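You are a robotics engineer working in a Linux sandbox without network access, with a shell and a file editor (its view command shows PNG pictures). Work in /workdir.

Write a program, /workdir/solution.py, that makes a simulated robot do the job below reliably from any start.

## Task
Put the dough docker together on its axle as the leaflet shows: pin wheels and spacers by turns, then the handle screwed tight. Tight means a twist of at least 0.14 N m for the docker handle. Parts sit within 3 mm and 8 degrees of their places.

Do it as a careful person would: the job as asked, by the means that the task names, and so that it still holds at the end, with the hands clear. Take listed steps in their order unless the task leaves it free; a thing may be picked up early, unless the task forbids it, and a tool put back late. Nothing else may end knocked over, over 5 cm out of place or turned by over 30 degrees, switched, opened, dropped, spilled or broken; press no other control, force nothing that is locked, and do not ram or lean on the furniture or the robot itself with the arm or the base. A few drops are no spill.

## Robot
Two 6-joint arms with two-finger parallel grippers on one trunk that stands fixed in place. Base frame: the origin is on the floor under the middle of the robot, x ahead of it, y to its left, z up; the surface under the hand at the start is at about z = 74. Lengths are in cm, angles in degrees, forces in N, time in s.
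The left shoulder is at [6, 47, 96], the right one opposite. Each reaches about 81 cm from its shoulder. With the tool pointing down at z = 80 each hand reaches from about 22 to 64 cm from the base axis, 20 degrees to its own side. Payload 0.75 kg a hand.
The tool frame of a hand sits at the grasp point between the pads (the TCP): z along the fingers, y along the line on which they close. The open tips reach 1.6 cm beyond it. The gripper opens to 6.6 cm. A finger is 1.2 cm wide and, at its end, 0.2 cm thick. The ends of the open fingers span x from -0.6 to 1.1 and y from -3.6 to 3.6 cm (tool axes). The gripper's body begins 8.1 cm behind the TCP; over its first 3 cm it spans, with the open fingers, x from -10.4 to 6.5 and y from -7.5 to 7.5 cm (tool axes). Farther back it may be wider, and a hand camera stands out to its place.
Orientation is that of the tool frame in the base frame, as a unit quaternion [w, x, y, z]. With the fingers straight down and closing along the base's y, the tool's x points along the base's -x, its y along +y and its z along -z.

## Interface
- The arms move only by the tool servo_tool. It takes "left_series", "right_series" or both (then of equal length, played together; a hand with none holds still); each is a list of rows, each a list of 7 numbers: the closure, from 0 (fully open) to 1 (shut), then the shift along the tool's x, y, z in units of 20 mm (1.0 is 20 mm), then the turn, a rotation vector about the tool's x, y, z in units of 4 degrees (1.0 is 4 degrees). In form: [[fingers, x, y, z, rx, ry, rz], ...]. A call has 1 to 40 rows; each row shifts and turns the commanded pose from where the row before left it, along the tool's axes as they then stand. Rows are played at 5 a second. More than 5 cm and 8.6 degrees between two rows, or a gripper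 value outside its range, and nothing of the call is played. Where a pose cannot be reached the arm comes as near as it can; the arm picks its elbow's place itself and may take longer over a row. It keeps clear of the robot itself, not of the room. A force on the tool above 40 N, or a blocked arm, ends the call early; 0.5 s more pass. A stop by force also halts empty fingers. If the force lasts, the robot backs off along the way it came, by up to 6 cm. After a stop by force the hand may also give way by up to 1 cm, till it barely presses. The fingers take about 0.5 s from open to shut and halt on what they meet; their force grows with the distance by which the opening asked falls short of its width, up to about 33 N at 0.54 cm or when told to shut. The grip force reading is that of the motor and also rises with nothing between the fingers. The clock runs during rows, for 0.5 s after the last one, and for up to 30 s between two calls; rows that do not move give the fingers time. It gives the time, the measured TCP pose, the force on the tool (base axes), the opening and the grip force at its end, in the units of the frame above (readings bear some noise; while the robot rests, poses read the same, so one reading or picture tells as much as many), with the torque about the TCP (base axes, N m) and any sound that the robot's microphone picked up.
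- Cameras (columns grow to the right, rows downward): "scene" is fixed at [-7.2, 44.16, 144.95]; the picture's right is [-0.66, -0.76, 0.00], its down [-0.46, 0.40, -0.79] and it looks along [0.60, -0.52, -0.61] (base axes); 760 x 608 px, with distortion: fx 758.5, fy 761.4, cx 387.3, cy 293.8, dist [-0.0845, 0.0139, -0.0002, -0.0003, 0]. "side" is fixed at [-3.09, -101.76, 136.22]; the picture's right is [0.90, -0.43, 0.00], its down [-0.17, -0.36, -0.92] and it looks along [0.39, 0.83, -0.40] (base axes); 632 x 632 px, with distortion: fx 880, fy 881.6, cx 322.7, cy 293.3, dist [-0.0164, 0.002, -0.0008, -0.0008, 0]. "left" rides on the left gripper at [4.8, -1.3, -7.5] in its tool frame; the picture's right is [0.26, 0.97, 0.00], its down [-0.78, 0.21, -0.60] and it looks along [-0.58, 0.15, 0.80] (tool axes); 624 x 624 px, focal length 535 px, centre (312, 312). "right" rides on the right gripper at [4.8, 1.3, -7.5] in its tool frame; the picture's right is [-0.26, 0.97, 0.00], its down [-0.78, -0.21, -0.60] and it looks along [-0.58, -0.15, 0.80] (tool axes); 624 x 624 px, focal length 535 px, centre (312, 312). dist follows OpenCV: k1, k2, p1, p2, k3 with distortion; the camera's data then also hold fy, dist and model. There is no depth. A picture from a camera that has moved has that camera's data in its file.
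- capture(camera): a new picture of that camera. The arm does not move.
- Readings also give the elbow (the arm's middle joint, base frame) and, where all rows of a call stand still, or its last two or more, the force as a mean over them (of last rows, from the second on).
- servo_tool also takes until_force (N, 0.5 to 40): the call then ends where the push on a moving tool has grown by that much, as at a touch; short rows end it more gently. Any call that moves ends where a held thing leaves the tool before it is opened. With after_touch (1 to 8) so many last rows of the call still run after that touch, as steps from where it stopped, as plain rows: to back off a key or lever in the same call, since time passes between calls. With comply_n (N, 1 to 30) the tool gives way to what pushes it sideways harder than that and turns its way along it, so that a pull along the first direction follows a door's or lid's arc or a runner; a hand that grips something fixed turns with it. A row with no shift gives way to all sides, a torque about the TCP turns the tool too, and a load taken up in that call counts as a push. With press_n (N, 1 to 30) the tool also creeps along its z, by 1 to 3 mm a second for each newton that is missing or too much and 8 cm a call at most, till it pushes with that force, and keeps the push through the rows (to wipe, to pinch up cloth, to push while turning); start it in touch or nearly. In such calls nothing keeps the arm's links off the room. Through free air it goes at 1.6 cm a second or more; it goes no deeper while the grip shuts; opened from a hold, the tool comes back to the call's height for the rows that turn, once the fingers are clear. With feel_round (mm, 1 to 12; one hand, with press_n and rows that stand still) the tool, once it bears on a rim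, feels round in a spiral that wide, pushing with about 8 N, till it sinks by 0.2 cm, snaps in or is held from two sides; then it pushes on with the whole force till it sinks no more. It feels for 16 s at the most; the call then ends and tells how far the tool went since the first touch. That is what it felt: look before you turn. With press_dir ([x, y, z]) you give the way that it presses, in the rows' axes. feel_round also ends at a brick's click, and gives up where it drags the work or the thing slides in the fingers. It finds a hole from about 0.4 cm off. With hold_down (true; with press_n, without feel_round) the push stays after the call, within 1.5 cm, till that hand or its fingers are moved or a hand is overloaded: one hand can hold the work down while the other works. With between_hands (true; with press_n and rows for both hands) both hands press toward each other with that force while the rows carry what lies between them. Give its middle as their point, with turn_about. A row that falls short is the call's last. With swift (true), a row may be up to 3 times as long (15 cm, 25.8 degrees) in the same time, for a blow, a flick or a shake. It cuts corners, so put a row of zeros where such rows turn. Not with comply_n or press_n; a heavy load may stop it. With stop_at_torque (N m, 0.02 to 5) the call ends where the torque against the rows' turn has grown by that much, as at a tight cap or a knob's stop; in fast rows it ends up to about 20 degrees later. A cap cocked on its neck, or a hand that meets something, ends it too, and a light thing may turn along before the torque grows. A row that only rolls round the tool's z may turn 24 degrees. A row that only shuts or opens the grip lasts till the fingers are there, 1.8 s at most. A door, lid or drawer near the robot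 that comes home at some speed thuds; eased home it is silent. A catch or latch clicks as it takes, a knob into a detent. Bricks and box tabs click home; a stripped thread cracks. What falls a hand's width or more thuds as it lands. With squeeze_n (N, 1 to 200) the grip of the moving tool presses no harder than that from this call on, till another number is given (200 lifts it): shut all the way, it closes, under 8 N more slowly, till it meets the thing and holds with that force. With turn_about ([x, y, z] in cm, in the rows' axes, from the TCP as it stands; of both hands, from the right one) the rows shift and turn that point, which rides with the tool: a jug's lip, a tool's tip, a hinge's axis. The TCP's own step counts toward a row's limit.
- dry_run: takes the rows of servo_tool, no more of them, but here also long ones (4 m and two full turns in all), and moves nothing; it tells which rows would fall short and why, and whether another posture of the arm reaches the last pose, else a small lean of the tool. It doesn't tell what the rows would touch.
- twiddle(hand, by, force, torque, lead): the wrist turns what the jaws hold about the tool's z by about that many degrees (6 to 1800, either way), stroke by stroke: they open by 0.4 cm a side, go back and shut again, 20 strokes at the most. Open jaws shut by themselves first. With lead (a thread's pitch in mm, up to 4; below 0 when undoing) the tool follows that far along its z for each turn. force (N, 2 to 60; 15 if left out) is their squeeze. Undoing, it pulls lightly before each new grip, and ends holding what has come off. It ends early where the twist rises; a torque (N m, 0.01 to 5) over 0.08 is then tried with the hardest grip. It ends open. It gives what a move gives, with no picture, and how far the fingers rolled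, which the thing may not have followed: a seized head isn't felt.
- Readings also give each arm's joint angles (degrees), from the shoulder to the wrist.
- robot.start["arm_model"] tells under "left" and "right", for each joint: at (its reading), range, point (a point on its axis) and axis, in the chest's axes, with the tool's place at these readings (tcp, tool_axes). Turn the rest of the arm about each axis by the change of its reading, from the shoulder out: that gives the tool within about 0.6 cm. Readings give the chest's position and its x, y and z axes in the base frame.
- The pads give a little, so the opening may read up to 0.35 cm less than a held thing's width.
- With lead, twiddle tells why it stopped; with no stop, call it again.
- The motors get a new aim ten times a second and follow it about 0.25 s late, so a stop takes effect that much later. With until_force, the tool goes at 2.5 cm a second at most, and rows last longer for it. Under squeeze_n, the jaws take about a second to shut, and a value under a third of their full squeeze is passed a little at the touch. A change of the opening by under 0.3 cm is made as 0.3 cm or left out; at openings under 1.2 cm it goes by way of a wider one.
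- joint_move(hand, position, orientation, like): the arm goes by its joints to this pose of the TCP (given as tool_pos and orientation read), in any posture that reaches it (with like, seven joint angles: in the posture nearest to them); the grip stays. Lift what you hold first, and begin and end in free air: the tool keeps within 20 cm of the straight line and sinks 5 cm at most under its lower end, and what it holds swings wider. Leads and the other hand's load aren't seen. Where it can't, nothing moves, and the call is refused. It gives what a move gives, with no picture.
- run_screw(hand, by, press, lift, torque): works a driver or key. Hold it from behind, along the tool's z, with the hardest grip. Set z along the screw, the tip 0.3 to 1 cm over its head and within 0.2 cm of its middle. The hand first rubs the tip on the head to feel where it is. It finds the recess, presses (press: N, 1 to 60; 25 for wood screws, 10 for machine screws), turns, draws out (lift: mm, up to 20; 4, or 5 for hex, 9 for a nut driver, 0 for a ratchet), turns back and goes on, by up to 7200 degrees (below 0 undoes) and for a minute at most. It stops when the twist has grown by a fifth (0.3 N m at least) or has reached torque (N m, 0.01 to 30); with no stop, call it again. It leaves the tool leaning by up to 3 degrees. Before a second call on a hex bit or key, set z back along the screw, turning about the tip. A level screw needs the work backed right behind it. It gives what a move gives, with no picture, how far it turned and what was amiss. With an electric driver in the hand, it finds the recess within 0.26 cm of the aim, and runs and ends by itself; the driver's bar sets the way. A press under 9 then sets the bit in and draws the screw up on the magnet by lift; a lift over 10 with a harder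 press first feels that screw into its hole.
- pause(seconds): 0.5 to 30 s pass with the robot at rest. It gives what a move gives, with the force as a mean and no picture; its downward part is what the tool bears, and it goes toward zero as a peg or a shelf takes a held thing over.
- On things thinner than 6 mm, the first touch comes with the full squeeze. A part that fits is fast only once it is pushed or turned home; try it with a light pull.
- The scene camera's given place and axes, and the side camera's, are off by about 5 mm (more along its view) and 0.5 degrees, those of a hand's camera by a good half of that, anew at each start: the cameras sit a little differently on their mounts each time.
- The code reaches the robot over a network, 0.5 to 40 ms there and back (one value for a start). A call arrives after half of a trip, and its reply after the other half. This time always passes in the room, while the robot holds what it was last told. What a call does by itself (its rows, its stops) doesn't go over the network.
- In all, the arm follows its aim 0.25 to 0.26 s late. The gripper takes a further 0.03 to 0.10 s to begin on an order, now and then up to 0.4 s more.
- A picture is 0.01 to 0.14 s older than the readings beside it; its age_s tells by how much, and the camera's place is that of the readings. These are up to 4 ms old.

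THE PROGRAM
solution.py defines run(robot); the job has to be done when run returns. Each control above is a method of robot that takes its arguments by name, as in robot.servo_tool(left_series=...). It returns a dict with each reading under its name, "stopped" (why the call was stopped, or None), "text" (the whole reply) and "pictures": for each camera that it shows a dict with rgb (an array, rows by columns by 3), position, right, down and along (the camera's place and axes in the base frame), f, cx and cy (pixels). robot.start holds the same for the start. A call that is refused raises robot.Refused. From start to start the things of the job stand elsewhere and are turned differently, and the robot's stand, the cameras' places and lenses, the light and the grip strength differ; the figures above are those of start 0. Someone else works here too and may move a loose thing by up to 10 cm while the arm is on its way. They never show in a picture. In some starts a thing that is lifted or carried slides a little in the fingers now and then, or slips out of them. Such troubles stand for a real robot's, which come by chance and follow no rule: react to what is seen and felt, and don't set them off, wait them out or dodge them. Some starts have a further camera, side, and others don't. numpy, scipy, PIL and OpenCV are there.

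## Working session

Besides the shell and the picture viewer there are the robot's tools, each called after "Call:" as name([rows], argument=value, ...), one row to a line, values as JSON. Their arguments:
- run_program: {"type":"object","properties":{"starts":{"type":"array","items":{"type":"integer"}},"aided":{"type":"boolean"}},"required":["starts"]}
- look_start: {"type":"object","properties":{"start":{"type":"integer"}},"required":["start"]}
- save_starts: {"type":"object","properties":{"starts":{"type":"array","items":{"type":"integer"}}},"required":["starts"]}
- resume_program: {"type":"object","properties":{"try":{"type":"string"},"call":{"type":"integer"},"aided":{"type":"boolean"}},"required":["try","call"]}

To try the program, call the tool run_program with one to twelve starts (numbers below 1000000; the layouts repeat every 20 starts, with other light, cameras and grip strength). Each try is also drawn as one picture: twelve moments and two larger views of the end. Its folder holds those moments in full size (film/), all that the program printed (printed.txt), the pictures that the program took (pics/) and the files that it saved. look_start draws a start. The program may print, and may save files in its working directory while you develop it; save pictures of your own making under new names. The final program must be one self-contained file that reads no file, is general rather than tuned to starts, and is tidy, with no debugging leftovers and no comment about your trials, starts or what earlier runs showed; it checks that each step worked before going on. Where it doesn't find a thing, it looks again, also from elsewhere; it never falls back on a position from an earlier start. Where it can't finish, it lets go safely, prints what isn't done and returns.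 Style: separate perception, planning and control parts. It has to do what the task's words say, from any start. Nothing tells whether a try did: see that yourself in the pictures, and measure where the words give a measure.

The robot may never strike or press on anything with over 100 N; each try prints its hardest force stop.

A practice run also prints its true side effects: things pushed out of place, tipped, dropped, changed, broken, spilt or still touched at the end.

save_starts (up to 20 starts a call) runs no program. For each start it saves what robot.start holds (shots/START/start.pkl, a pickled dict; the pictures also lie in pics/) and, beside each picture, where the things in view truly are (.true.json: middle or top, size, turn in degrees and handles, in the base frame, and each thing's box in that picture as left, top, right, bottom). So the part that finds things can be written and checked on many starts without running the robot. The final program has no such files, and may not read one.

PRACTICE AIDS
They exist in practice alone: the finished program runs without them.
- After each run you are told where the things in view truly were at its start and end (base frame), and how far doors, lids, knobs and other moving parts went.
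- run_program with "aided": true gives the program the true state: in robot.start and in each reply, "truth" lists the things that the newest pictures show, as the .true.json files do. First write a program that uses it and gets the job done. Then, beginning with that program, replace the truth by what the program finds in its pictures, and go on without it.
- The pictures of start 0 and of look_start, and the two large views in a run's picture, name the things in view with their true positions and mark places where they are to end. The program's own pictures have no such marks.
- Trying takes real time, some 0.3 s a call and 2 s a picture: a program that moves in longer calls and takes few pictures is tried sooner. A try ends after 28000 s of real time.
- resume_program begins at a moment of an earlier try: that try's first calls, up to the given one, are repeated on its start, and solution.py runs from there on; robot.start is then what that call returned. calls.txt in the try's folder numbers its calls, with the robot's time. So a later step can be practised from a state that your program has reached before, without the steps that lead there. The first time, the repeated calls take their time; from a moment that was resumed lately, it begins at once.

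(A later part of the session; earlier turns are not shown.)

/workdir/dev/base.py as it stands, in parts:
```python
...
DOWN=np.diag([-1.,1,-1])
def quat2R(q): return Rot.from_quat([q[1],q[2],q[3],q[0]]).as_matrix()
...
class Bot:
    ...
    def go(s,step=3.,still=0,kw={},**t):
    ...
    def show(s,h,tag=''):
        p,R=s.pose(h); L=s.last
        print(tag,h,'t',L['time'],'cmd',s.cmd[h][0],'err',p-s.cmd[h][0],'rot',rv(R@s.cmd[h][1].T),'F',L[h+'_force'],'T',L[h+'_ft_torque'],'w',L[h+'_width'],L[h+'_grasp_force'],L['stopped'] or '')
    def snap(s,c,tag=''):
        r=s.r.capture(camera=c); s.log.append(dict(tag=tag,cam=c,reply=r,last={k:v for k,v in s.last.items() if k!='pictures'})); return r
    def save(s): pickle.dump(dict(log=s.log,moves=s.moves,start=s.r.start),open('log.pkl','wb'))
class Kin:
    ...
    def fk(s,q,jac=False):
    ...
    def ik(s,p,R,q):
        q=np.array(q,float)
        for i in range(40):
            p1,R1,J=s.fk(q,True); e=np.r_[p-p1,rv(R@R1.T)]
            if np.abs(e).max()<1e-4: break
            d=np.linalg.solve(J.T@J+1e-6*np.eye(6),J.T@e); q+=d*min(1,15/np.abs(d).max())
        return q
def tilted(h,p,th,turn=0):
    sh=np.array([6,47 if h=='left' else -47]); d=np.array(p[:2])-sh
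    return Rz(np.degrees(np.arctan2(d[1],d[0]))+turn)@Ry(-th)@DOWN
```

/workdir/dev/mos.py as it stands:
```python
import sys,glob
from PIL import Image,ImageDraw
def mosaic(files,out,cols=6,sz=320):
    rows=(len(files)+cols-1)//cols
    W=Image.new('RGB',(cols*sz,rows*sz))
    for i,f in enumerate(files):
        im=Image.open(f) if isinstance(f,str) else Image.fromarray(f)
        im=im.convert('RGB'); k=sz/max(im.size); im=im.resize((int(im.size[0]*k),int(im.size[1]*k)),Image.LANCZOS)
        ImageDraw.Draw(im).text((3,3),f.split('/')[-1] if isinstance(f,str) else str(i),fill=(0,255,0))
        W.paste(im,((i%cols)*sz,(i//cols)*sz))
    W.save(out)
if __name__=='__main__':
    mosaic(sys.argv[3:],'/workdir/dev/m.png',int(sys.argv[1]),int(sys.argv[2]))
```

Call:
run_program(starts=[3,7], aided=true)

```text
start 3: the program ran to its end; ended at 62 s after 71 calls; force stops 0; side effects: none; picture: runs/004_start3/film.png
truly, at the start (base frame, cm): pin wheel middle [28.7, 16.7, 76.7], turned -111.0 degrees; spacer middle [33.5, -21.0, 76.5], turned -12.0 degrees; pin wheel middle [36.9, 13.5, 76.7], turned -100.0 degrees; spacer middle [31.9, -28.9, 76.5], turned -12.0 degrees; pin wheel middle [45.1, 10.3, 76.7], turned -89.0 degrees; spacer middle [40.9, -22.5, 76.5], turned -12.0 degrees; pin wheel middle [36.2, 23.7, 76.7], turned -78.0 degrees; spacer middle [39.2, -30.4, 76.5], turned -12.0 degrees; pin wheel middle [44.4, 20.5, 76.7], turned -67.0 degrees; docker handle middle [48.4, -28.2, 79.8], turned -102.0 degrees; docker axle middle [40.5, -5.5, 84.9], turned -90.0 degrees; peg board middle [38.6, 17.8, 75.4], turned -111.0 degrees; peg board middle [40.5, -26.6, 75.4], turned -102.0 degrees; docker leaflet middle [71.5, -1.4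, 87.3], turned -75.0 degrees
truly, at the end (base frame, cm): pin wheel middle [28.7, 16.7, 76.7], turned -111.0 degrees; spacer middle [33.5, -21.0, 76.5], turned -12.0 degrees; pin wheel middle [36.9, 13.5, 76.7], turned -100.0 degrees; spacer middle [31.9, -28.9, 76.5], turned -12.0 degrees; pin wheel middle [45.1, 10.3, 76.7], turned -89.0 degrees; spacer middle [40.9, -22.5, 76.5], turned -12.0 degrees; pin wheel middle [36.2, 23.7, 76.7], turned -78.0 degrees; spacer middle [39.2, -30.4, 76.5], turned -12.0 degrees; pin wheel middle [44.4, 20.5, 76.7], turned -67.0 degrees; docker handle middle [48.4, -28.2, 79.8], turned -102.0 degrees; peg board middle [40.5, -26.6, 75.4], turned -102.0 degrees; docker axle middle [40.5, -5.5, 84.9], turned -90.0 degrees; peg board middle [38.6, 17.8, 75.4], turned -111.0 degrees; docker leaflet middle [71.5, -1.4, 87.3], turned -75.0 degrees

start 7: the program ran to its end; ended at 62 s after 71 calls; force stops 0; side effects: none; picture: runs/004_start7/film.png
truly, at the start (base frame, cm): pin wheel middle [32.5, 9.7, 76.7], turned -63.0 degrees; spacer middle [29.3, -26.6, 76.5], turned 15.0 degrees; pin wheel middle [40.3, 13.7, 76.7], turned -52.0 degrees; spacer middle [31.4, -34.4, 76.5], turned 15.0 degrees; pin wheel middle [48.1, 17.7, 76.7], turned -41.0 degrees; spacer middle [36.6, -24.7, 76.5], turned 15.0 degrees; pin wheel middle [32.2, 19.8, 76.7], turned -30.0 degrees; spacer middle [38.7, -32.4, 76.5], turned 15.0 degrees; pin wheel middle [40.0, 23.9, 76.7], turned -19.0 degrees; docker handle middle [45.8, -26.3, 79.8], turned -75.0 degrees; docker axle middle [35.5, -5.5, 84.9], turned -90.0 degrees; peg board middle [38.2, 17.8, 75.4], turned -63.0 degrees; peg board middle [38.1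, -28.4, 75.4], turned -75.0 degrees; docker leaflet middle [65.8, -4.5, 87.3], turned -89.0 degrees
truly, at the end (base frame, cm): pin wheel middle [32.5, 9.7, 76.7], turned -63.0 degrees; spacer middle [29.3, -26.6, 76.5], turned 15.0 degrees; pin wheel middle [40.3, 13.7, 76.7], turned -52.0 degrees; spacer middle [31.4, -34.4, 76.5], turned 15.0 degrees; pin wheel middle [48.1, 17.7, 76.7], turned -41.0 degrees; spacer middle [36.6, -24.7, 76.5], turned 15.0 degrees; pin wheel middle [32.2, 19.8, 76.7], turned -30.0 degrees; spacer middle [38.7, -32.4, 76.5], turned 15.0 degrees; pin wheel middle [40.0, 23.9, 76.7], turned -19.0 degrees; docker handle middle [45.8, -26.3, 79.8], turned -75.0 degrees; peg board middle [38.1, -28.4, 75.4], turned -75.0 degrees; docker axle middle [35.5, -5.5, 84.9], turned -90.0 degrees; peg board middle [38.2, 17.8, 75.4], turned -63.0 degrees; docker leaflet middle [65.8, -4.5, 87.3], turned -89.0 degrees
```

```bash
cd /workdir; cat > dev/a3.py <<'E'
import sys; sys.path.insert(0,'dev')
from base import *
import cv2
W=np.full((1000,1600,3),255,np.uint8)
for r,run in enumerate(('004_start3','004_start7')):
  L=pickle.load(open(f'runs/{run}/log.pkl','rb'))
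  for hi,h in enumerate(('left','right')):
    K=Kin(L['start']['arm_model'][h],np.array([0,0,96.])); QC=[];QM=[];D=[]
    for cmd,m in L['moves'][1:]:
        q=np.array(m[h+'_joint angles'])[K.ix]; qm=K.ik(np.array(m[h+'_tool_pos']),quat2R(m[h+'_orientation']),q); qc=K.ik(*cmd[h],q)
        D.append(qm-q); QC.append(qc); QM.append(q)
    QC=np.array(QC);QM=np.array(QM); print(run,h,QM[0],'ik-q',np.mean(D,0),np.std(D,0))
    dq=np.diff(QM,axis=0); e=(QC-QM)[1:]
    for j in range(6):
        print('  j',j,'e+ %.2f %.2f'%(e[dq[:,j]>.15,j].mean(),e[dq[:,j]>.15,j].std()),'e- %.2f %.2f'%(e[dq[:,j]<-.15,j].mean(),e[dq[:,j]<-.15,j].std()))
        o=np.array([130+j*265,125+(r*2+hi)*250]); pts=np.c_[QC[:,j]-QC[0,j],-(QM[:,j]-QC[0,j])]*45+o
        cv2.line(W,tuple(o+[-110,110]),tuple(o+[110,-110]),(200,200,200))
        cv2.polylines(W,[pts[:26].astype(np.int32)],False,(255,0,0))
        for i,p in enumerate(pts): cv2.circle(W,tuple(p.astype(int)),2,(0,0,255) if i>25 else(255,0,0),-1)
cv2.imwrite('dev/m.png',W)
E
python3 dev/a3.py
```

```text
004_start3 left [44.7 22.2 93.1 -0.4 29.6  0.4] ik-q [-0.01  0.   -0.03  0.02  0.04 -0.02] [0.04 0.04 0.06 0.13 0.08 0.14]
  j 0 e+ 0.28 0.13 e- -0.16 0.09
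  j 1 e+ 0.11 0.12 e- -1.29 0.10
  j 2 e+ 0.64 0.24 e- -0.23 0.26
  j 3 e+ 0.43 0.29 e- 0.08 0.25
  j 4 e+ -0.31 0.21 e- -0.49 0.25
  j 5 e+ 0.14 0.29 e- -0.15 0.25
004_start3 right [ 31.3   2.9 126.4   2.7  14.8  -2.2] ik-q [ 0.03 -0.02  0.01 -0.07 -0.    0.09] [0.05 0.04 0.05 0.27 0.08 0.3 ]
  j 0 e+ 0.38 0.16 e- 0.03 0.14
  j 1 e+ 0.48 0.12 e- -0.57 0.13
  j 2 e+ 0.19 0.15 e- -0.82 0.10
  j 3 e+ -3.11 0.65 e- -2.85 0.73
  j 4 e+ 0.46 0.22 e- 0.24 0.23
  j 5 e+ 2.47 0.70 e- 2.77 0.68
004_start7 left [44.7 21.9 93.4 -0.1 29.6  0. ] ik-q [-0.   -0.    0.01  0.01  0.   -0.03] [0.04 0.04 0.06 0.13 0.07 0.14]
  j 0 e+ 0.24 0.08 e- -0.20 0.09
  j 1 e+ 0.13 0.10 e- -1.29 0.10
  j 2 e+ 0.67 0.20 e- -0.32 0.18
  j 3 e+ 0.47 0.30 e- 0.25 0.24
  j 4 e+ -0.39 0.20 e- -0.61 0.19
  j 5 e+ -0.10 0.31 e- -0.28 0.38
004_start7 right [ 31.4   2.7 126.2   2.3  15.6  -1.8] ik-q [ 0.01  0.    0.   -0.01 -0.03  0.03] [0.05 0.04 0.06 0.25 0.08 0.27]
  j 0 e+ 0.32 0.12 e- -0.12 0.11
  j 1 e+ 0.49 0.08 e- -0.62 0.08
  j 2 e+ 0.15 0.12 e- -0.73 0.11
  j 3 e+ -2.95 0.71 e- -2.62 0.69
  j 4 e+ 0.17 0.15 e- 0.01 0.23
  j 5 e+ 2.13 0.74 e- 2.54 0.79
```

View /workdir/dev/m.png

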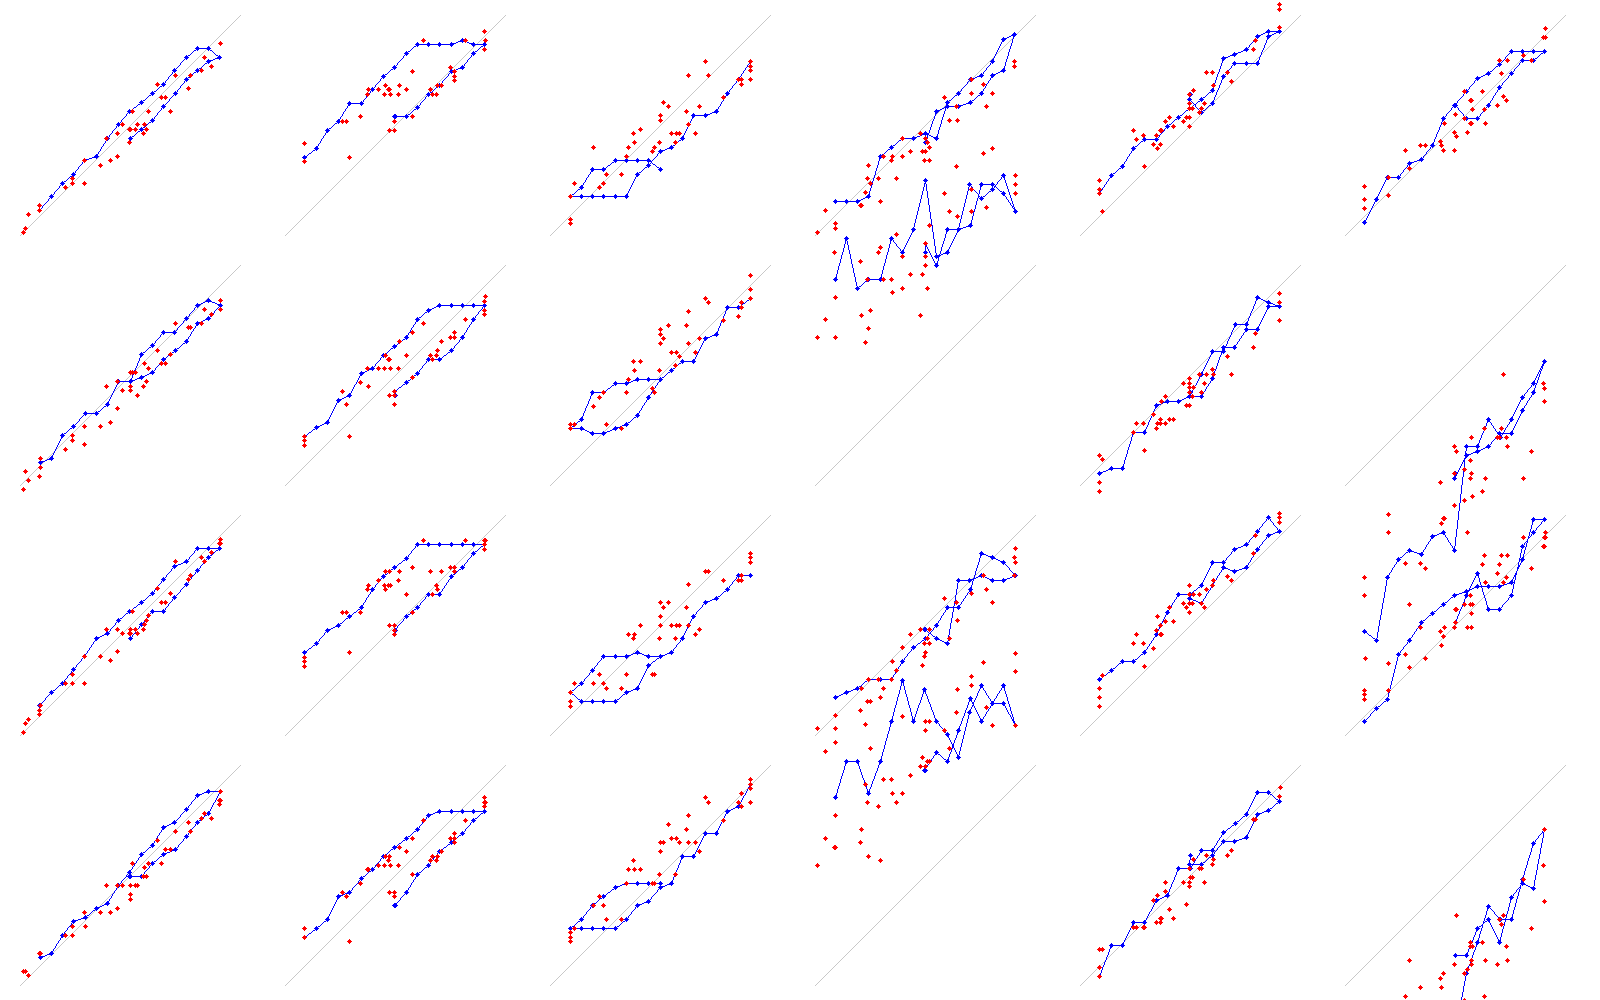

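```bash
cd /workdir; cat > dev/a3b.py <<'E'
import sys; sys.path.insert(0,'dev')
from base import *
L=pickle.load(open(f'runs/004_start7/log.pkl','rb'));h='left'
print(L['start']['left_orientation'])
K=Kin(L['start']['arm_model'][h],np.array([0,0,96.]))
q0=None
for cmd,m in L['moves'][1:56]:
    q=np.array(m[h+'_joint angles'])[K.ix]; qc=K.ik(*cmd[h],q)
    if q0 is None: q0=qc
    print(qc-q0,qc-q,(K.fk(q)[0]-m[h+'_tool_pos']),m[h+'_tool_pos'])
E
python3 dev/a3b.py
```

```text
[-0.008, 0.001, 1.0, 0.006]
[0. 0. 0. 0. 0. 0.] [ 0.3   0.12  0.71  0.1  -0.68 -0.05] [ 0.01  0.   -0.04] [45.33, 8.09, 92.49]
[ 0. -0.  0. -0. -0.  0.] [ 0.3   0.12  0.71  0.1  -0.58 -0.05] [ 0.03 -0.01  0.01] [45.33, 8.08, 92.46]
[ 0.25  0.25 -0.25  0.25  0.25  0.25] [ 0.25  0.07  0.46  0.55 -0.23 -0.4 ] [ 0.05 -0.01  0.  ] [45.14, 7.89, 92.2]
[ 0.5  0.5 -0.5  0.5  0.5  0.5] [ 0.2   0.12  0.11  0.9  -0.38 -0.65] [-0.01  0.03 -0.09] [44.88, 7.79, 91.95]
[ 0.75  0.75 -0.75  0.75  0.75  0.75] [ 0.45  0.07 -0.04 -0.25 -0.53  0.4 ] [ 0.06  0.02 -0.01] [44.57, 7.69, 91.57]
[ 1.  1. -1.  1.  1.  1.] [ 0.4   0.32 -0.29  0.   -0.18  0.65] [ 0.06 -0.02  0.04] [44.39, 7.51, 91.54]
[ 1.25  1.25 -1.25  1.25  1.25  1.25] [ 0.35  0.17 -0.54  0.15 -0.03  0.6 ] [ 0.03  0.02 -0.04] [44.15, 7.3, 91.22]
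[ 1.5  1.5 -1.5  1.5  1.5  1.5] [ 0.3   0.22 -0.49  0.5  -0.18 -0.25] [0.   0.   0.02] [44.0, 7.11, 91.09]
[ 1.75  1.75 -1.75  1.75  1.75  1.75] [ 0.25  0.17 -0.44  0.75 -0.23 -0.3 ] [-0.07  0.   -0.03] [43.89, 6.88, 90.99]
[ 2.  2. -2.  2.  2.  2.] [ 0.3   0.22 -0.49  0.9  -0.08 -0.35] [ 0.03  0.01 -0.  ] [43.68, 6.68, 90.88]
[ 1.75  1.75 -1.75  1.75  1.75  1.75] [ 0.05 -0.03 -0.04  0.35 -0.63 -0.6 ] [0.03 0.01 0.03] [43.65, 6.63, 90.93]
[ 1.5  1.5 -1.5  1.5  1.5  1.5] [-0.2  -0.28  0.21  0.   -0.58  0.05] [ 0.01 -0.02  0.03] [43.72, 6.59, 90.98]
[ 1.25  1.25 -1.25  1.25  1.25  1.25] [-0.15 -0.53  0.46 -0.35 -0.53  0.3 ] [-0.   -0.03  0.  ] [43.99, 6.72, 91.07]
[ 1.  1. -1.  1.  1.  1.] [-0.3  -0.78  0.71  0.2  -0.68  0.15] [ 0.01 -0.    0.02] [44.17, 6.84, 91.07]
[ 0.75  0.75 -0.75  0.75  0.75  0.75] [-0.25 -1.03  0.76  0.35 -0.63 -0.1 ] [0.05 0.03 0.02] [44.38, 7.07, 90.99]
[ 0.5  0.5 -0.5  0.5  0.5  0.5] [-0.2  -1.28  0.91  0.1  -0.88 -0.35] [ 0.    0.02 -0.04] [44.6, 7.32, 90.99]
[ 0.25  0.25 -0.25  0.25  0.25  0.25] [-0.25 -1.23  0.66  0.25 -0.63 -0.5 ] [ 0.02 -0.    0.05] [44.71, 7.59, 90.95]
[-0. -0.  0.  0. -0. -0.] [-0.3  -1.28  0.71  0.3  -0.68 -0.65] [0.01 0.   0.05] [44.87, 7.78, 91.05]
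[-0.25 -0.25  0.25 -0.25 -0.25 -0.25] [-0.35 -1.33  0.86  0.25 -0.93 -0.7 ] [-0.   -0.01 -0.04] [45.02, 7.98, 91.27]
[-0.5 -0.5  0.5 -0.5 -0.5 -0.5] [-0.3  -1.28  0.81  0.3  -0.78 -0.75] [0.01 0.01 0.01] [45.23, 8.21, 91.38]
[-0.75 -0.75  0.75 -0.75 -0.75 -0.75] [-0.45 -1.13  0.56  0.45 -0.53 -0.8 ] [-0.01 -0.05  0.01] [45.31, 8.44, 91.54]
[-1. -1.  1. -1. -1. -1.] [-0.3  -1.18  0.51  0.2  -0.38 -0.65] [ 0.01 -0.01  0.02] [45.53, 8.69, 91.6]
[-1.25 -1.25  1.25 -1.25 -1.25 -1.25] [-0.25 -1.23  0.66 -0.05 -0.43 -0.6 ] [0.05 0.01 0.06] [45.71, 8.87, 91.72]
[-1.5 -1.5  1.5 -1.5 -1.5 -1.5] [-0.2  -1.38  0.71 -0.1  -0.68  0.15] [-0.01  0.02 -0.03] [45.92, 9.16, 91.78]
[-1.75 -1.75  1.75 -1.75 -1.75 -1.75] [-0.25 -1.33  0.66 -0.25 -0.73  0.1 ] [-0.04  0.01 -0.03] [46.04, 9.37, 91.91]
[-2. -2.  2. -2. -2. -2.] [-0.2  -1.38  0.91 -0.4  -0.78  0.15] [ 0.01 -0.03  0.05] [46.24, 9.58, 92.06]
[-1. -1.  1. -1. -1. -1.] [ 0.3  -0.38 -0.19  0.6  -0.08 -0.05] [ 0.01 -0.   -0.01] [45.82, 9.3, 91.99]
[-0. -0.  0.  0. -0. -0.] [ 0.2   0.22 -0.49  0.6  -0.28  0.05] [-0.01  0.   -0.01] [44.99, 8.43, 91.83]
[ 2.  2. -2.  2.  2.  2.] [ 0.1   0.32 -0.49  0.9  -0.28 -0.05] [0.03 0.02 0.02] [43.5, 6.58, 90.92]
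[-2. -2.  2. -2. -2. -2.] [-0.2  -1.08  0.51  0.6  -0.58 -0.35] [-0.02 -0.05  0.05] [46.29, 9.8, 92.12]
[ 2.  2. -2.  2.  2.  2.] [ 0.2   0.22 -0.29  0.3  -0.48  0.25] [0.04 0.01 0.04] [43.51, 6.55, 90.9]
[-2. -2.  2. -2. -2. -2.] [-0.1  -1.18  0.41  0.   -0.18 -0.55] [ 0.01 -0.02 -0.01] [46.29, 9.74, 92.1]
[ 0. -0.  0. -0. -0.  0.] [ 0.2   0.12 -0.19  0.4  -0.48 -0.05] [ 0.04  0.01 -0.01] [44.98, 8.34, 91.9]
[ 2.  2. -2.  2.  2.  2.] [ 0.2   0.12 -0.29  0.6  -0.38  0.05] [-0.01 -0.01 -0.01] [43.61, 6.59, 90.87]
[ 2.  2. -2.  2.  2.  2.] [ 0.2   0.12 -0.19  0.5  -0.38  0.05] [ 0.01 -0.04  0.05] [43.62, 6.57, 90.88]
[ 2.  2. -2.  2.  2.  2.] [ 0.2   0.12 -0.19  0.5  -0.38  0.05] [-0.   -0.02  0.03] [43.63, 6.55, 90.9]
[-2. -2.  2. -2. -2. -2.] [-0.1  -1.28  0.61  0.3  -0.38 -0.45] [-0.05 -0.03  0.03] [46.42, 9.75, 92.06]
[-2. -2.  2. -2. -2. -2.] [-0.   -1.28  0.61  0.3  -0.38 -0.35] [0.02 0.04 0.02] [46.41, 9.75, 92.07]
[-2. -2.  2. -2. -2. -2.] [-0.   -1.28  0.51  0.3  -0.38 -0.35] [-0.    0.07 -0.06] [46.4, 9.76, 92.08]
[ 0. -0.  0. -0. -0.  0.] [ 0.1   0.02  0.01  0.7  -0.68 -0.35] [-0.   -0.03  0.01] [45.02, 8.32, 91.88]
[ 0.13 -0.13  0.64  0.1  -0.54  0.36] [ 0.22 -0.12  0.65  0.51 -0.62  0.11] [ 0.   -0.03  0.01] [45.1, 8.16, 91.99]
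[ 1.3   0.95 -0.7  -1.27 -0.62  0.04] [ 0.3   0.16 -0.5  -0.06 -0.41 -0.31] [-0.05 -0.02 -0.01] [44.58, 7.4, 91.44]
[-2.33 -0.22 -1.25 -0.73 -0.54 -0.32] [-0.13 -1.    0.06  0.07 -0.63 -0.17] [-0.01 -0.03  0.04] [47.0, 9.25, 92.06]
[ 0.41  1.04 -0.13  1.37 -0.67  0.35] [ 0.21 -0.14  0.98  0.57 -0.45 -0.1 ] [ 0.02 -0.01  0.  ] [45.13, 7.39, 91.64]
[ 0.9   0.09 -0.74 -0.92 -0.46  0.22] [ 0.2  -1.09  0.36  0.48 -0.84 -0.23] [ 0.   -0.01 -0.01] [44.95, 7.43, 91.53]
[-1.01 -0.21 -0.16  0.54  0.21  0.36] [-0.31 -1.39  0.95  0.84 -0.47 -0.3 ] [-0.03 -0.04  0.03] [45.75, 8.35, 91.43]
[-0.65 -0.13  0.78  1.49 -1.26  1.51] [ 0.04 -1.31  0.99  1.   -0.84 -0.44] [-0.03 -0.01 -0.02] [45.54, 8.33, 91.1]
[ 1.35  0.78  0.26 -0.31  1.46  1.96] [ 0.24 -0.4   0.27 -0.11 -0.53  0.21] [-0.05 -0.02 -0.03] [43.85, 7.79, 90.52]
[ 1.8   1.32  0.36 -1.21 -0.    0.66] [ 0.2   0.03  0.36  0.5  -0.89 -0.9 ] [-0.06 -0.01 -0.04] [43.92, 7.4, 90.64]
[-1.29  0.4   0.43  0.7  -1.18 -0.66] [ 0.01 -0.89  0.44  0.2  -0.97  0.08] [ 0.02  0.04 -0.03] [45.77, 8.82, 90.84]
[-0.44 -1.17  1.74 -0.5   0.33 -0.26] [ 0.36 -1.45  0.75  0.01 -0.06 -0.01] [ 0.01  0.04 -0.03] [45.12, 9.02, 91.03]
[ 1.58  1.32  0.63 -2.2   0.05  0.68] [ 0.08  0.14 -0.26  0.6  -0.43 -0.27] [-0.01 -0.02  0.07] [43.83, 7.85, 90.13]
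[ 1.   -0.62  1.82 -1.32 -0.66  0.94] [-0.4  -1.4   0.83  0.88 -0.65 -0.22] [-0.04  0.02 -0.05] [43.94, 7.71, 90.65]
[ 0.05  2.    0.19 -0.63 -0.38 -1.09] [-0.25  0.12 -0.3   0.37 -0.46 -0.44] [-0.01  0.01 -0.03] [44.61, 8.22, 89.88]
[-1.28  0.63  0.58  1.29 -0.75  1.69] [-0.18 -1.25  0.19  0.2  -0.64  0.44] [-0.03 -0.05 -0.01] [45.4, 8.91, 89.97]
```

```bash
cd /workdir
cat > dev/e4.py <<'E'
def run(robot):
    b=Bot(robot); T=robot.start['truth']
    W=np.array([t['centre'] for t in T if t['name']=='pin wheel']); S=np.array([t['centre'] for t in T if t['name']=='spacer'])
    H=np.array([t['centre'] for t in T if t['name']=='docker handle'][0]); A=np.array([t['centre'] for t in T if t['name']=='docker axle'][0]); A[2]=95
    def view(h,p,th,back,up,tag,turn=0,snap=True):
        R=tilted(h,p,th,turn); b.go(**{h:(p-R[:,2]*back+[0,0,up],R)},still=1)
        if snap: b.snap(h,tag)
    b.go(right=([30,-28,104],DOWN),left=([30,20,104],DOWN))
    for g in(0,.15,.64,1,0):
        b.grip={'left':g,'right':g}; b.go(still=4,**b.cmd); b.show('left')
        if g: b.snap('left','fingers'); b.snap('right','fingers')
    w=W[np.argmin(np.linalg.norm(W[:,:2]-[6,47],axis=1))]
    for th,back,up in[(10,14,6),(30,8,3),(30,4,1),(42,4,1.5)]: view('left',w,th,back,up,'wheel')
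    view('left',w,40,4,22,'',snap=False)
    for th,back,up in[(10,12,2),(25,8,1),(40,6,1),(40,0,4.5),(40,4,-6),(40,5,4)]: view('left',A,th,back,up,'axle')
    view('left',A,50,14,0,'axle')
    s=S[np.argmax(np.linalg.norm(S[:,:2]-[6,-47],axis=1))]
    for th,back,up in[(10,14,6),(28,8,3),(28,4,1.5)]: view('right',s,th,back,up,'spacer')
    view('right',s,28,4,15,'',snap=False)
    for th,back,up,turn in[(25,10,5,0),(25,6,3,0),(25,6,3,-30),(0,8,0,0),(40,7,1,0),(25,10,15,0)]: view('right',H,th,back,up,'handle',turn)
    for th,back,up in[(10,12,2),(25,8,1),(28,0,4.5),(28,4,-6),(28,0,4.5)]: view('right',A,th,back,up,'axle')
    b.snap('left','axle'); b.snap('scene'); b.snap('side')
    b.save()
E
cat dev/base.py dev/e4.py > solution.py
```

```text
(no output)
```

Call:
run_program(starts=[3], aided=true)

```text
start 3: the program ran to its end; ended at 53 s after 67 calls; force stops 0; side effects: none; picture: runs/005_start3/film.png
truly, at the start (base frame, cm): pin wheel middle [28.7, 16.7, 76.7], turned -111.0 degrees; spacer middle [33.5, -21.0, 76.5], turned -12.0 degrees; pin wheel middle [36.9, 13.5, 76.7], turned -100.0 degrees; spacer middle [31.9, -28.9, 76.5], turned -12.0 degrees; pin wheel middle [45.1, 10.3, 76.7], turned -89.0 degrees; spacer middle [40.9, -22.5, 76.5], turned -12.0 degrees; pin wheel middle [36.2, 23.7, 76.7], turned -78.0 degrees; spacer middle [39.2, -30.4, 76.5], turned -12.0 degrees; pin wheel middle [44.4, 20.5, 76.7], turned -67.0 degrees; docker handle middle [48.4, -28.2, 79.8], turned -102.0 degrees; docker axle middle [40.5, -5.5, 84.9], turned -90.0 degrees; peg board middle [38.6, 17.8, 75.4], turned -111.0 degrees; peg board middle [40.5, -26.6, 75.4], turned -102.0 degrees; docker leaflet middle [71.5, -1.4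, 87.3], turned -75.0 degrees
truly, at the end (base frame, cm): pin wheel middle [28.7, 16.7, 76.7], turned -111.0 degrees; spacer middle [33.5, -21.0, 76.5], turned -12.0 degrees; pin wheel middle [36.9, 13.5, 76.7], turned -100.0 degrees; spacer middle [31.9, -28.9, 76.5], turned -12.0 degrees; pin wheel middle [45.1, 10.3, 76.7], turned -89.0 degrees; spacer middle [40.9, -22.5, 76.5], turned -12.0 degrees; pin wheel middle [36.2, 23.7, 76.7], turned -78.0 degrees; spacer middle [39.2, -30.4, 76.5], turned -12.0 degrees; pin wheel middle [44.4, 20.5, 76.7], turned -67.0 degrees; docker handle middle [48.4, -28.2, 79.8], turned -102.0 degrees; docker axle middle [40.4, -5.6, 84.9], turned -90.0 degrees; peg board middle [40.5, -26.6, 75.4], turned -102.0 degrees; peg board middle [38.6, 17.8, 75.4], turned -111.0 degrees; docker leaflet middle [71.5, -1.4, 87.3], turned -75.0 degrees
 left t 3.9 cmd [ 30.  20. 104.] err [0.3  0.04 0.45] rot [-0.23 -0.34  0.  ] F [0.5, 0.0, 0.3] T [0.05, 0.03, -0.05] w 6.6 0.2 
 left t 5.6 cmd [ 30.  20. 104.] err [0.29 0.03 0.22] rot [-0.34 -0.34  0.  ] F [1.3, 0.8, 1.9] T [0.0, 0.02, -0.02] w 5.6 0.0 
 left t 7.3 cmd [ 30.  20. 104.] err [0.24 0.07 0.2 ] rot [-0.11 -0.23  0.  ] F [1.0, -0.5, 0.4] T [0.02, 0.03, 0.01] w 2.4 0.0 
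 left t 9.1 cmd [ 30.  20. 104.] err [0.25 0.05 0.19] rot [-0.23 -0.23  0.  ] F [-0.1, -0.2, 0.5] T [-0.02, 0.07, -0.04] w 0.0 22.7 
 left t 11.1 cmd [ 30.  20. 104.] err [0.27 0.05 0.16] rot [-0.34 -0.34  0.  ] F [-0.3, -0.3, -0.1] T [-0.02, -0.02, 0.0] w 6.6 0.0
```

```bash
cd /workdir; python3 dev/mos.py 7 280 $(ls runs/005*/pics/*.png | grep -v 000_)
```

```text
(no output)
```

View /workdir/dev/m.png

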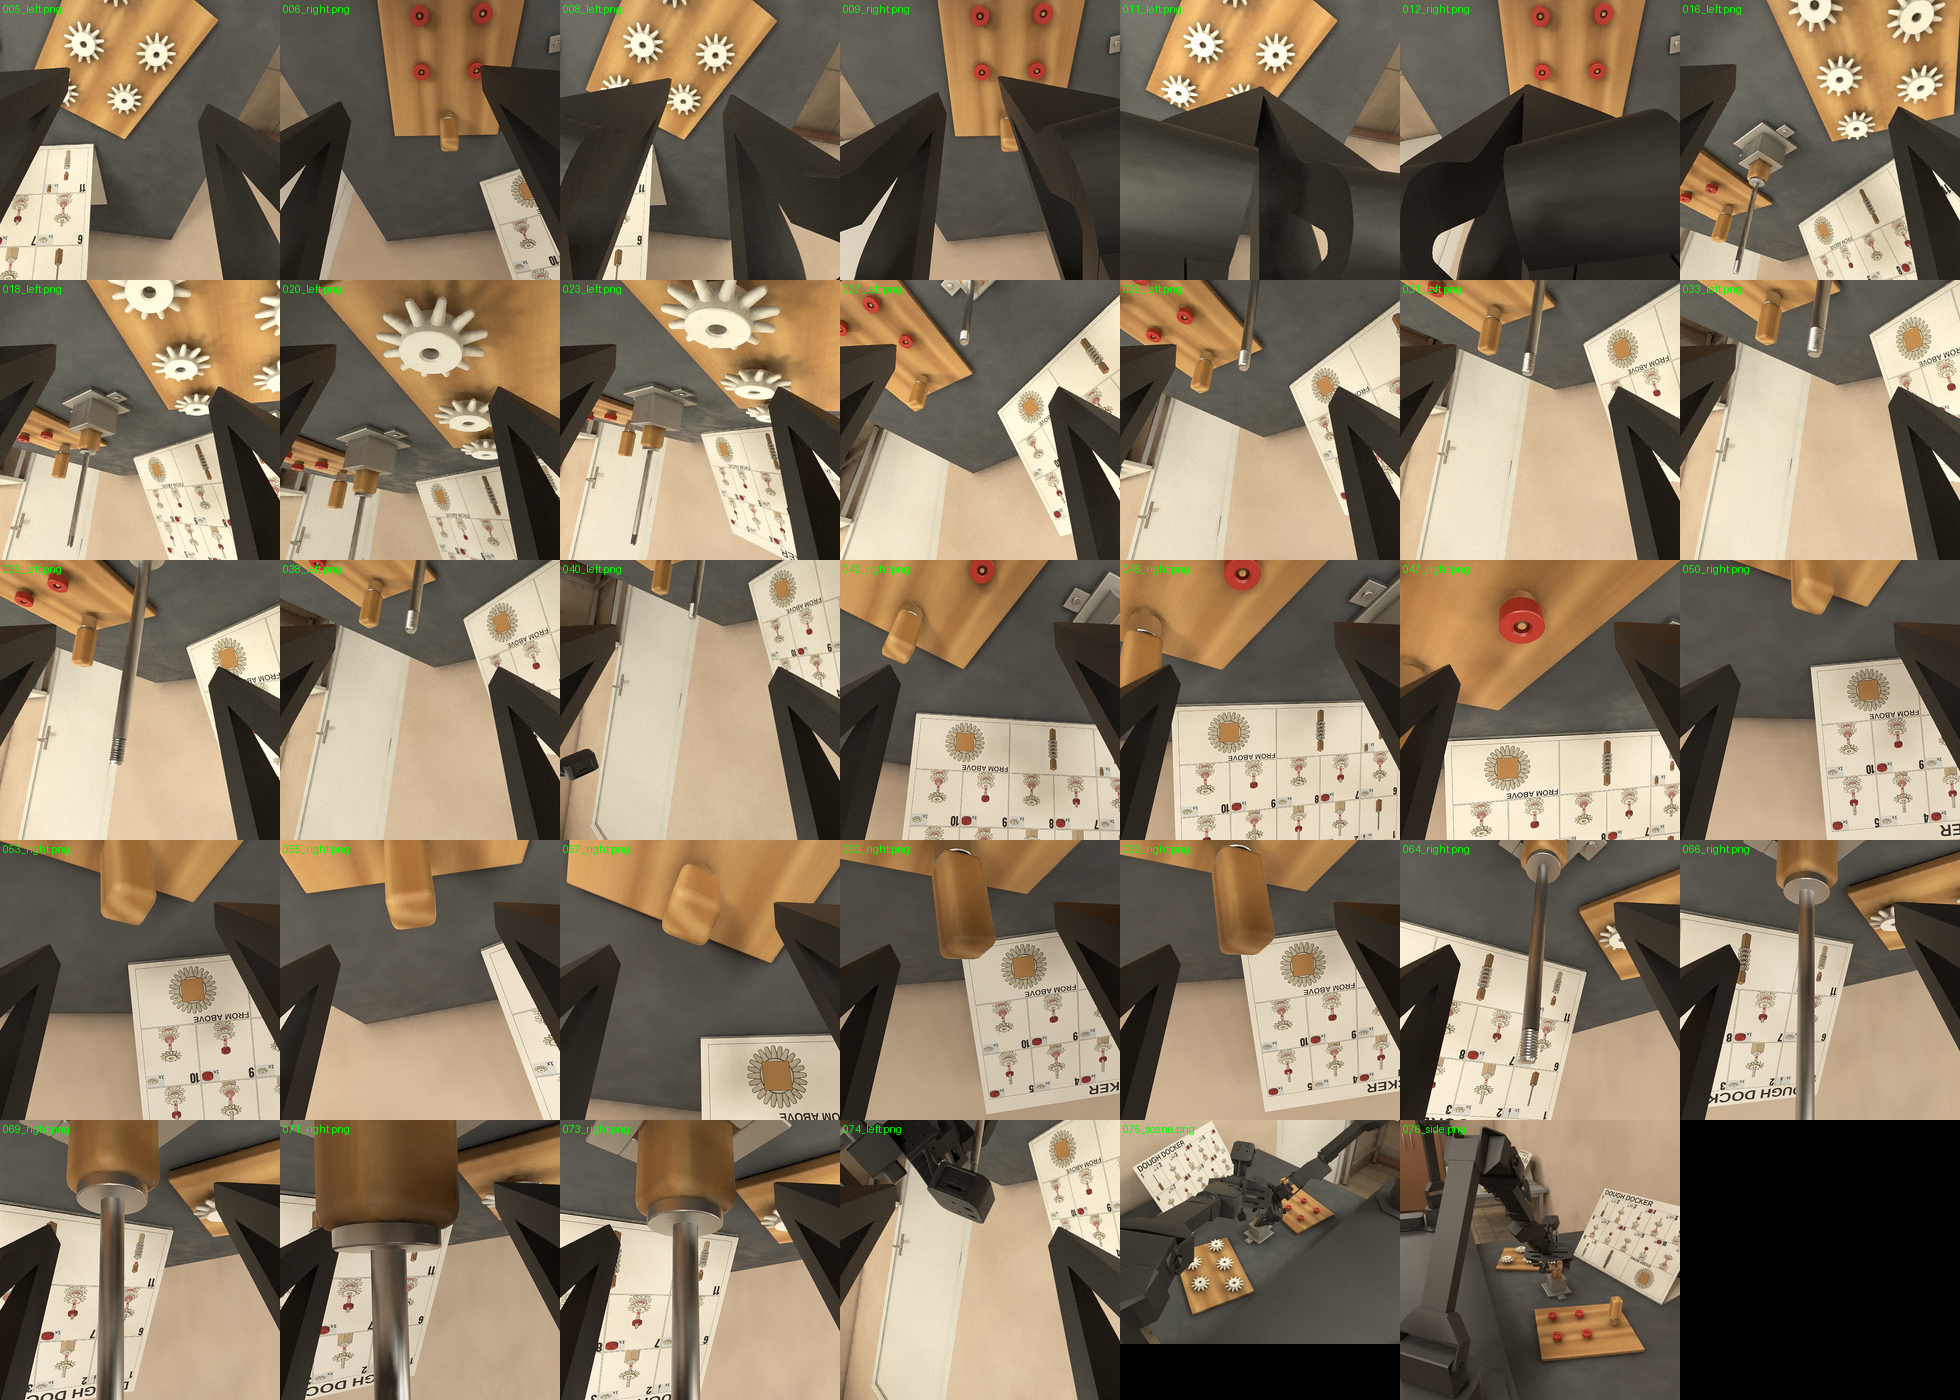

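```bash
cd /workdir; python3 - <<'E'
import pickle,numpy as np
L=pickle.load(open('runs/005_start3/log.pkl','rb'))
for cmd,m in L['moves'][-9:]:
    print(np.round(cmd['right'][0],1),m['right_tool_pos'],m['right_joint angles'],m['right_force'],m['stopped'],[(k,m[k]) for k in m if not k.startswith(('left','right','chest','time','stopped','truth'))])
E
sed -n 50,58p runs/005_start3/calls.txt
python3 - <<'E'
from PIL import Image
d='/workdir/runs/005_start3/pics/'
W=Image.new('RGB',(1800,1200))
def put(f,box,xy,k): 
    im=Image.open(d+f).crop(box); W.paste(im.resize((int(im.size[0]*k),int(im.size[1]*k)),Image.LANCZOS),xy)
put('020_left.png',(200,0,480,240),(0,0),2.5)
put('047_right.png',(200,50,350,200),(700,0),4)
put('033_left.png',(240,60,360,180),(1300,0),4.1)
put('060_right.png',(170,0,400,290),(0,600),2.05)
put('064_right.png',(230,390,350,510),(480,600),4.5)
put('057_right.png',(200,30,390,250),(1030,600),2.7)
W.save('/workdir/dev/z.png')
E
```

```text
[ 45.9 -27.9  88.2] [45.7, -28.01, 88.22] [31.9, 13.2, 0.0, 112.4, -24.1, 36.7, 55.1] [-3.2, -1.1, 0.7] None []
[ 48.4 -28.2  87.8] [48.16, -27.91, 87.74] [24.0, 27.0, 0.0, 87.2, 0.9, 65.8, -0.3] [-3.4, -1.6, 0.1] None []
[ 44.3 -30.   86.2] [44.35, -29.78, 85.9] [24.2, 9.0, 0.0, 132.4, -0.1, -1.1, 1.1] [2.8, 1.4, -2.0] None []
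[ 44.5 -29.9 103.9] [44.32, -29.72, 86.14] [24.2, 8.5, 0.0, 132.4, -2.4, -0.8, 3.3] [2.3, 1.5, -1.8] None []
[ 39.2  -7.1 108.8] [37.62, -7.71, 92.31] [54.4, 18.6, 0.0, 95.1, -11.9, 44.2, 10.8] [-1.9, -3.2, -1.1] None []
[ 38.3  -8.1 103.3] [38.27, -7.54, 87.23] [53.9, 19.8, 0.0, 111.1, -39.6, 12.9, 37.9] [0.0, 0.8, 1.8] None []
[40.5 -5.5 99.5] [40.79, -5.16, 83.85] [53.0, 28.6, 0.0, 105.0, -55.1, 9.1, 52.6] [-1.1, -2.2, 1.6] None []
[39.3 -6.9 92.5] [43.04, -3.66, 81.91] [52.0, 34.7, 0.0, 102.9, -128.3, 9.2, 125.3] [-8.1, -8.9, 30.7] None []
[40.5 -5.5 99.5] [41.32, -5.32, 82.84] [52.3, 30.2, 0.0, 104.3, -56.3, 8.6, 54.0] [1.2, 1.1, -2.4] None []
50 42.4 s capture
51 44.6 s servo_tool
52 44.6 s capture
53 45.5 s servo_tool
54 45.5 s capture
55 48.2 s servo_tool
56 48.2 s capture
57 49.5 s servo_tool
58 49.5 s capture
```

View /workdir/dev/z.png

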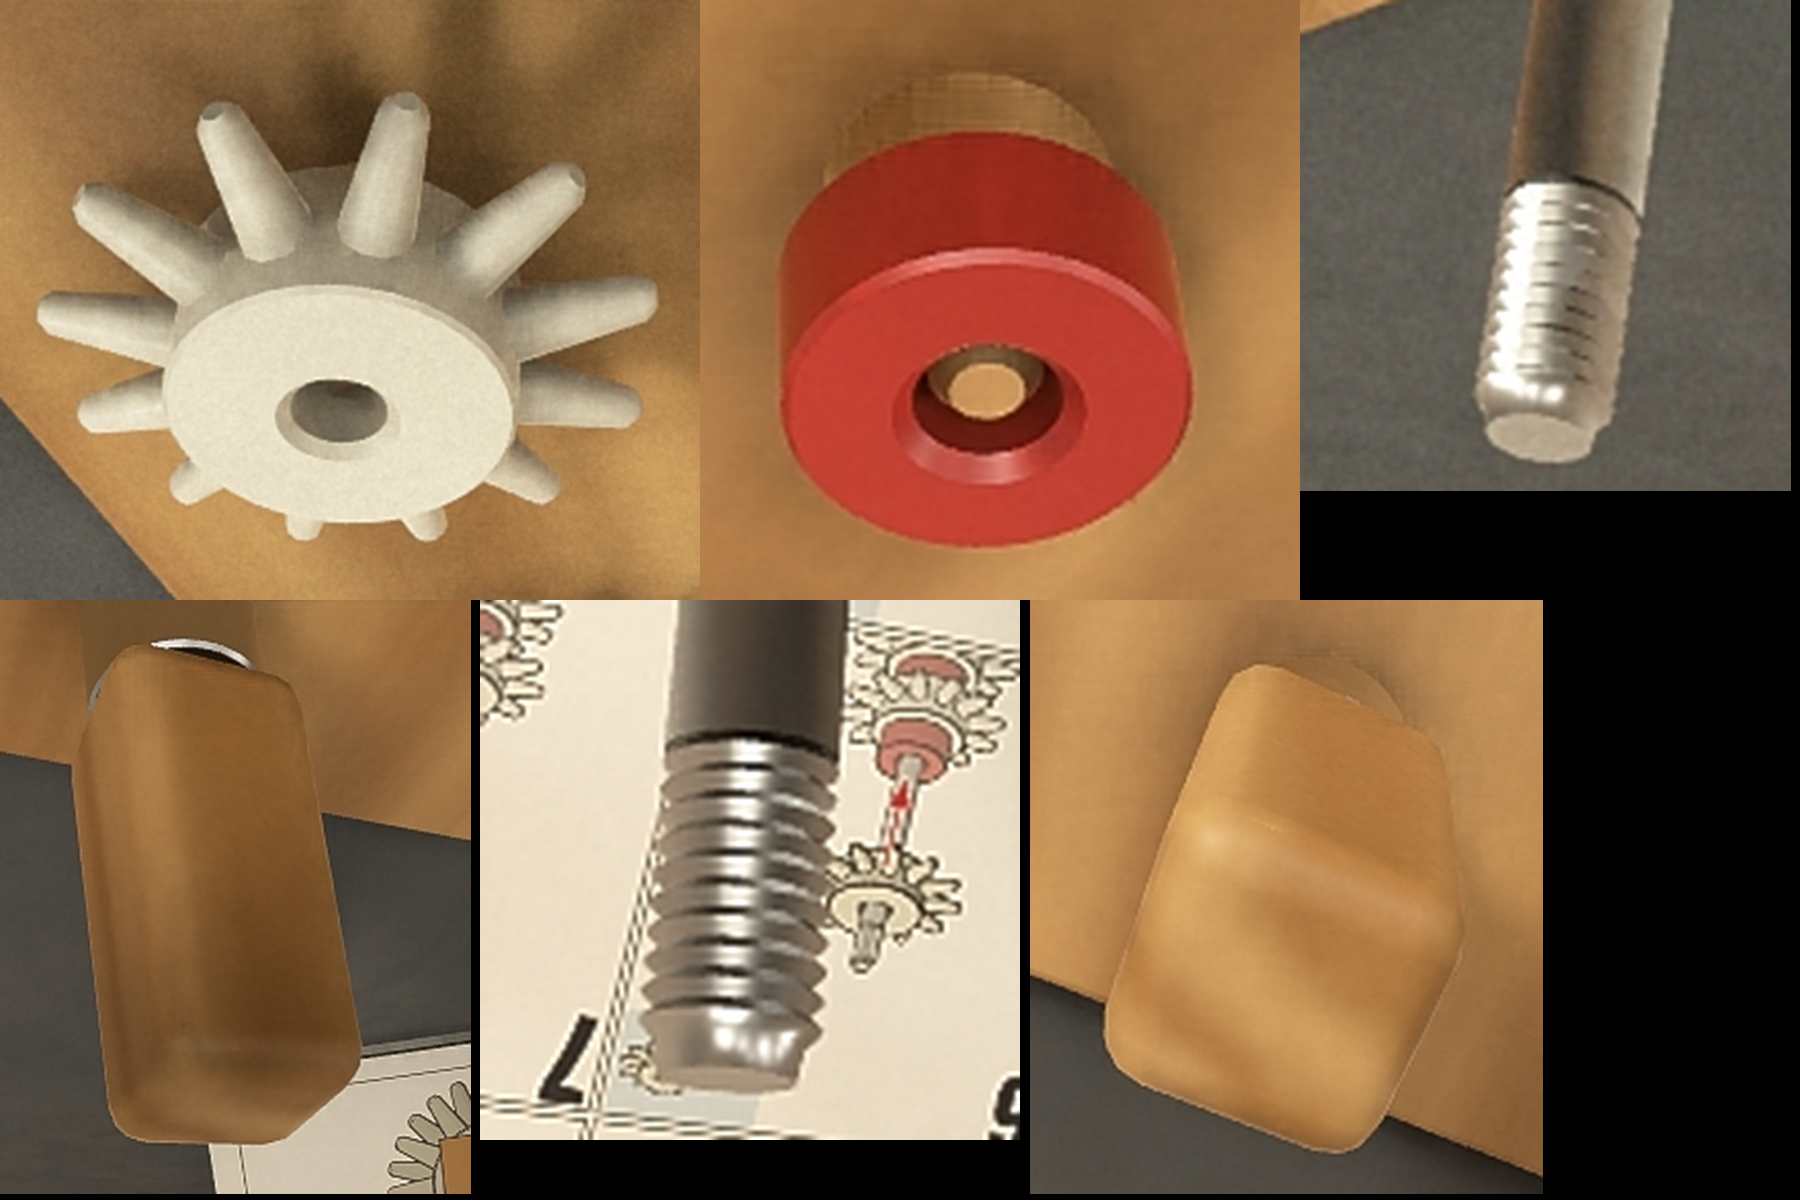

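```bash
cd /workdir
python3 - <<'E'
from PIL import Image,ImageDraw
import numpy as np
d='/workdir/runs/005_start3/pics/'
W=Image.new('RGB',(1872,1248))
for i,f in enumerate(['005_left','008_left','011_left','031_left','009_right','047_right']):
    a=np.array(Image.open(d+f+'.png').convert('RGB'))/255.; im=Image.fromarray((np.clip(a*2,0,1)**.7*255).astype(np.uint8)); D=ImageDraw.Draw(im)
    for k in range(0,624,100):
        for l in range(0,624,100): D.line([k-3,l,k+3,l],fill=(0,0,255)); D.line([k,l-3,k,l+3],fill=(0,0,255))
    W.paste(im,(i%3*624,i//3*624))
W.save('/workdir/dev/z.png')
E
```

```text
(no output)
```

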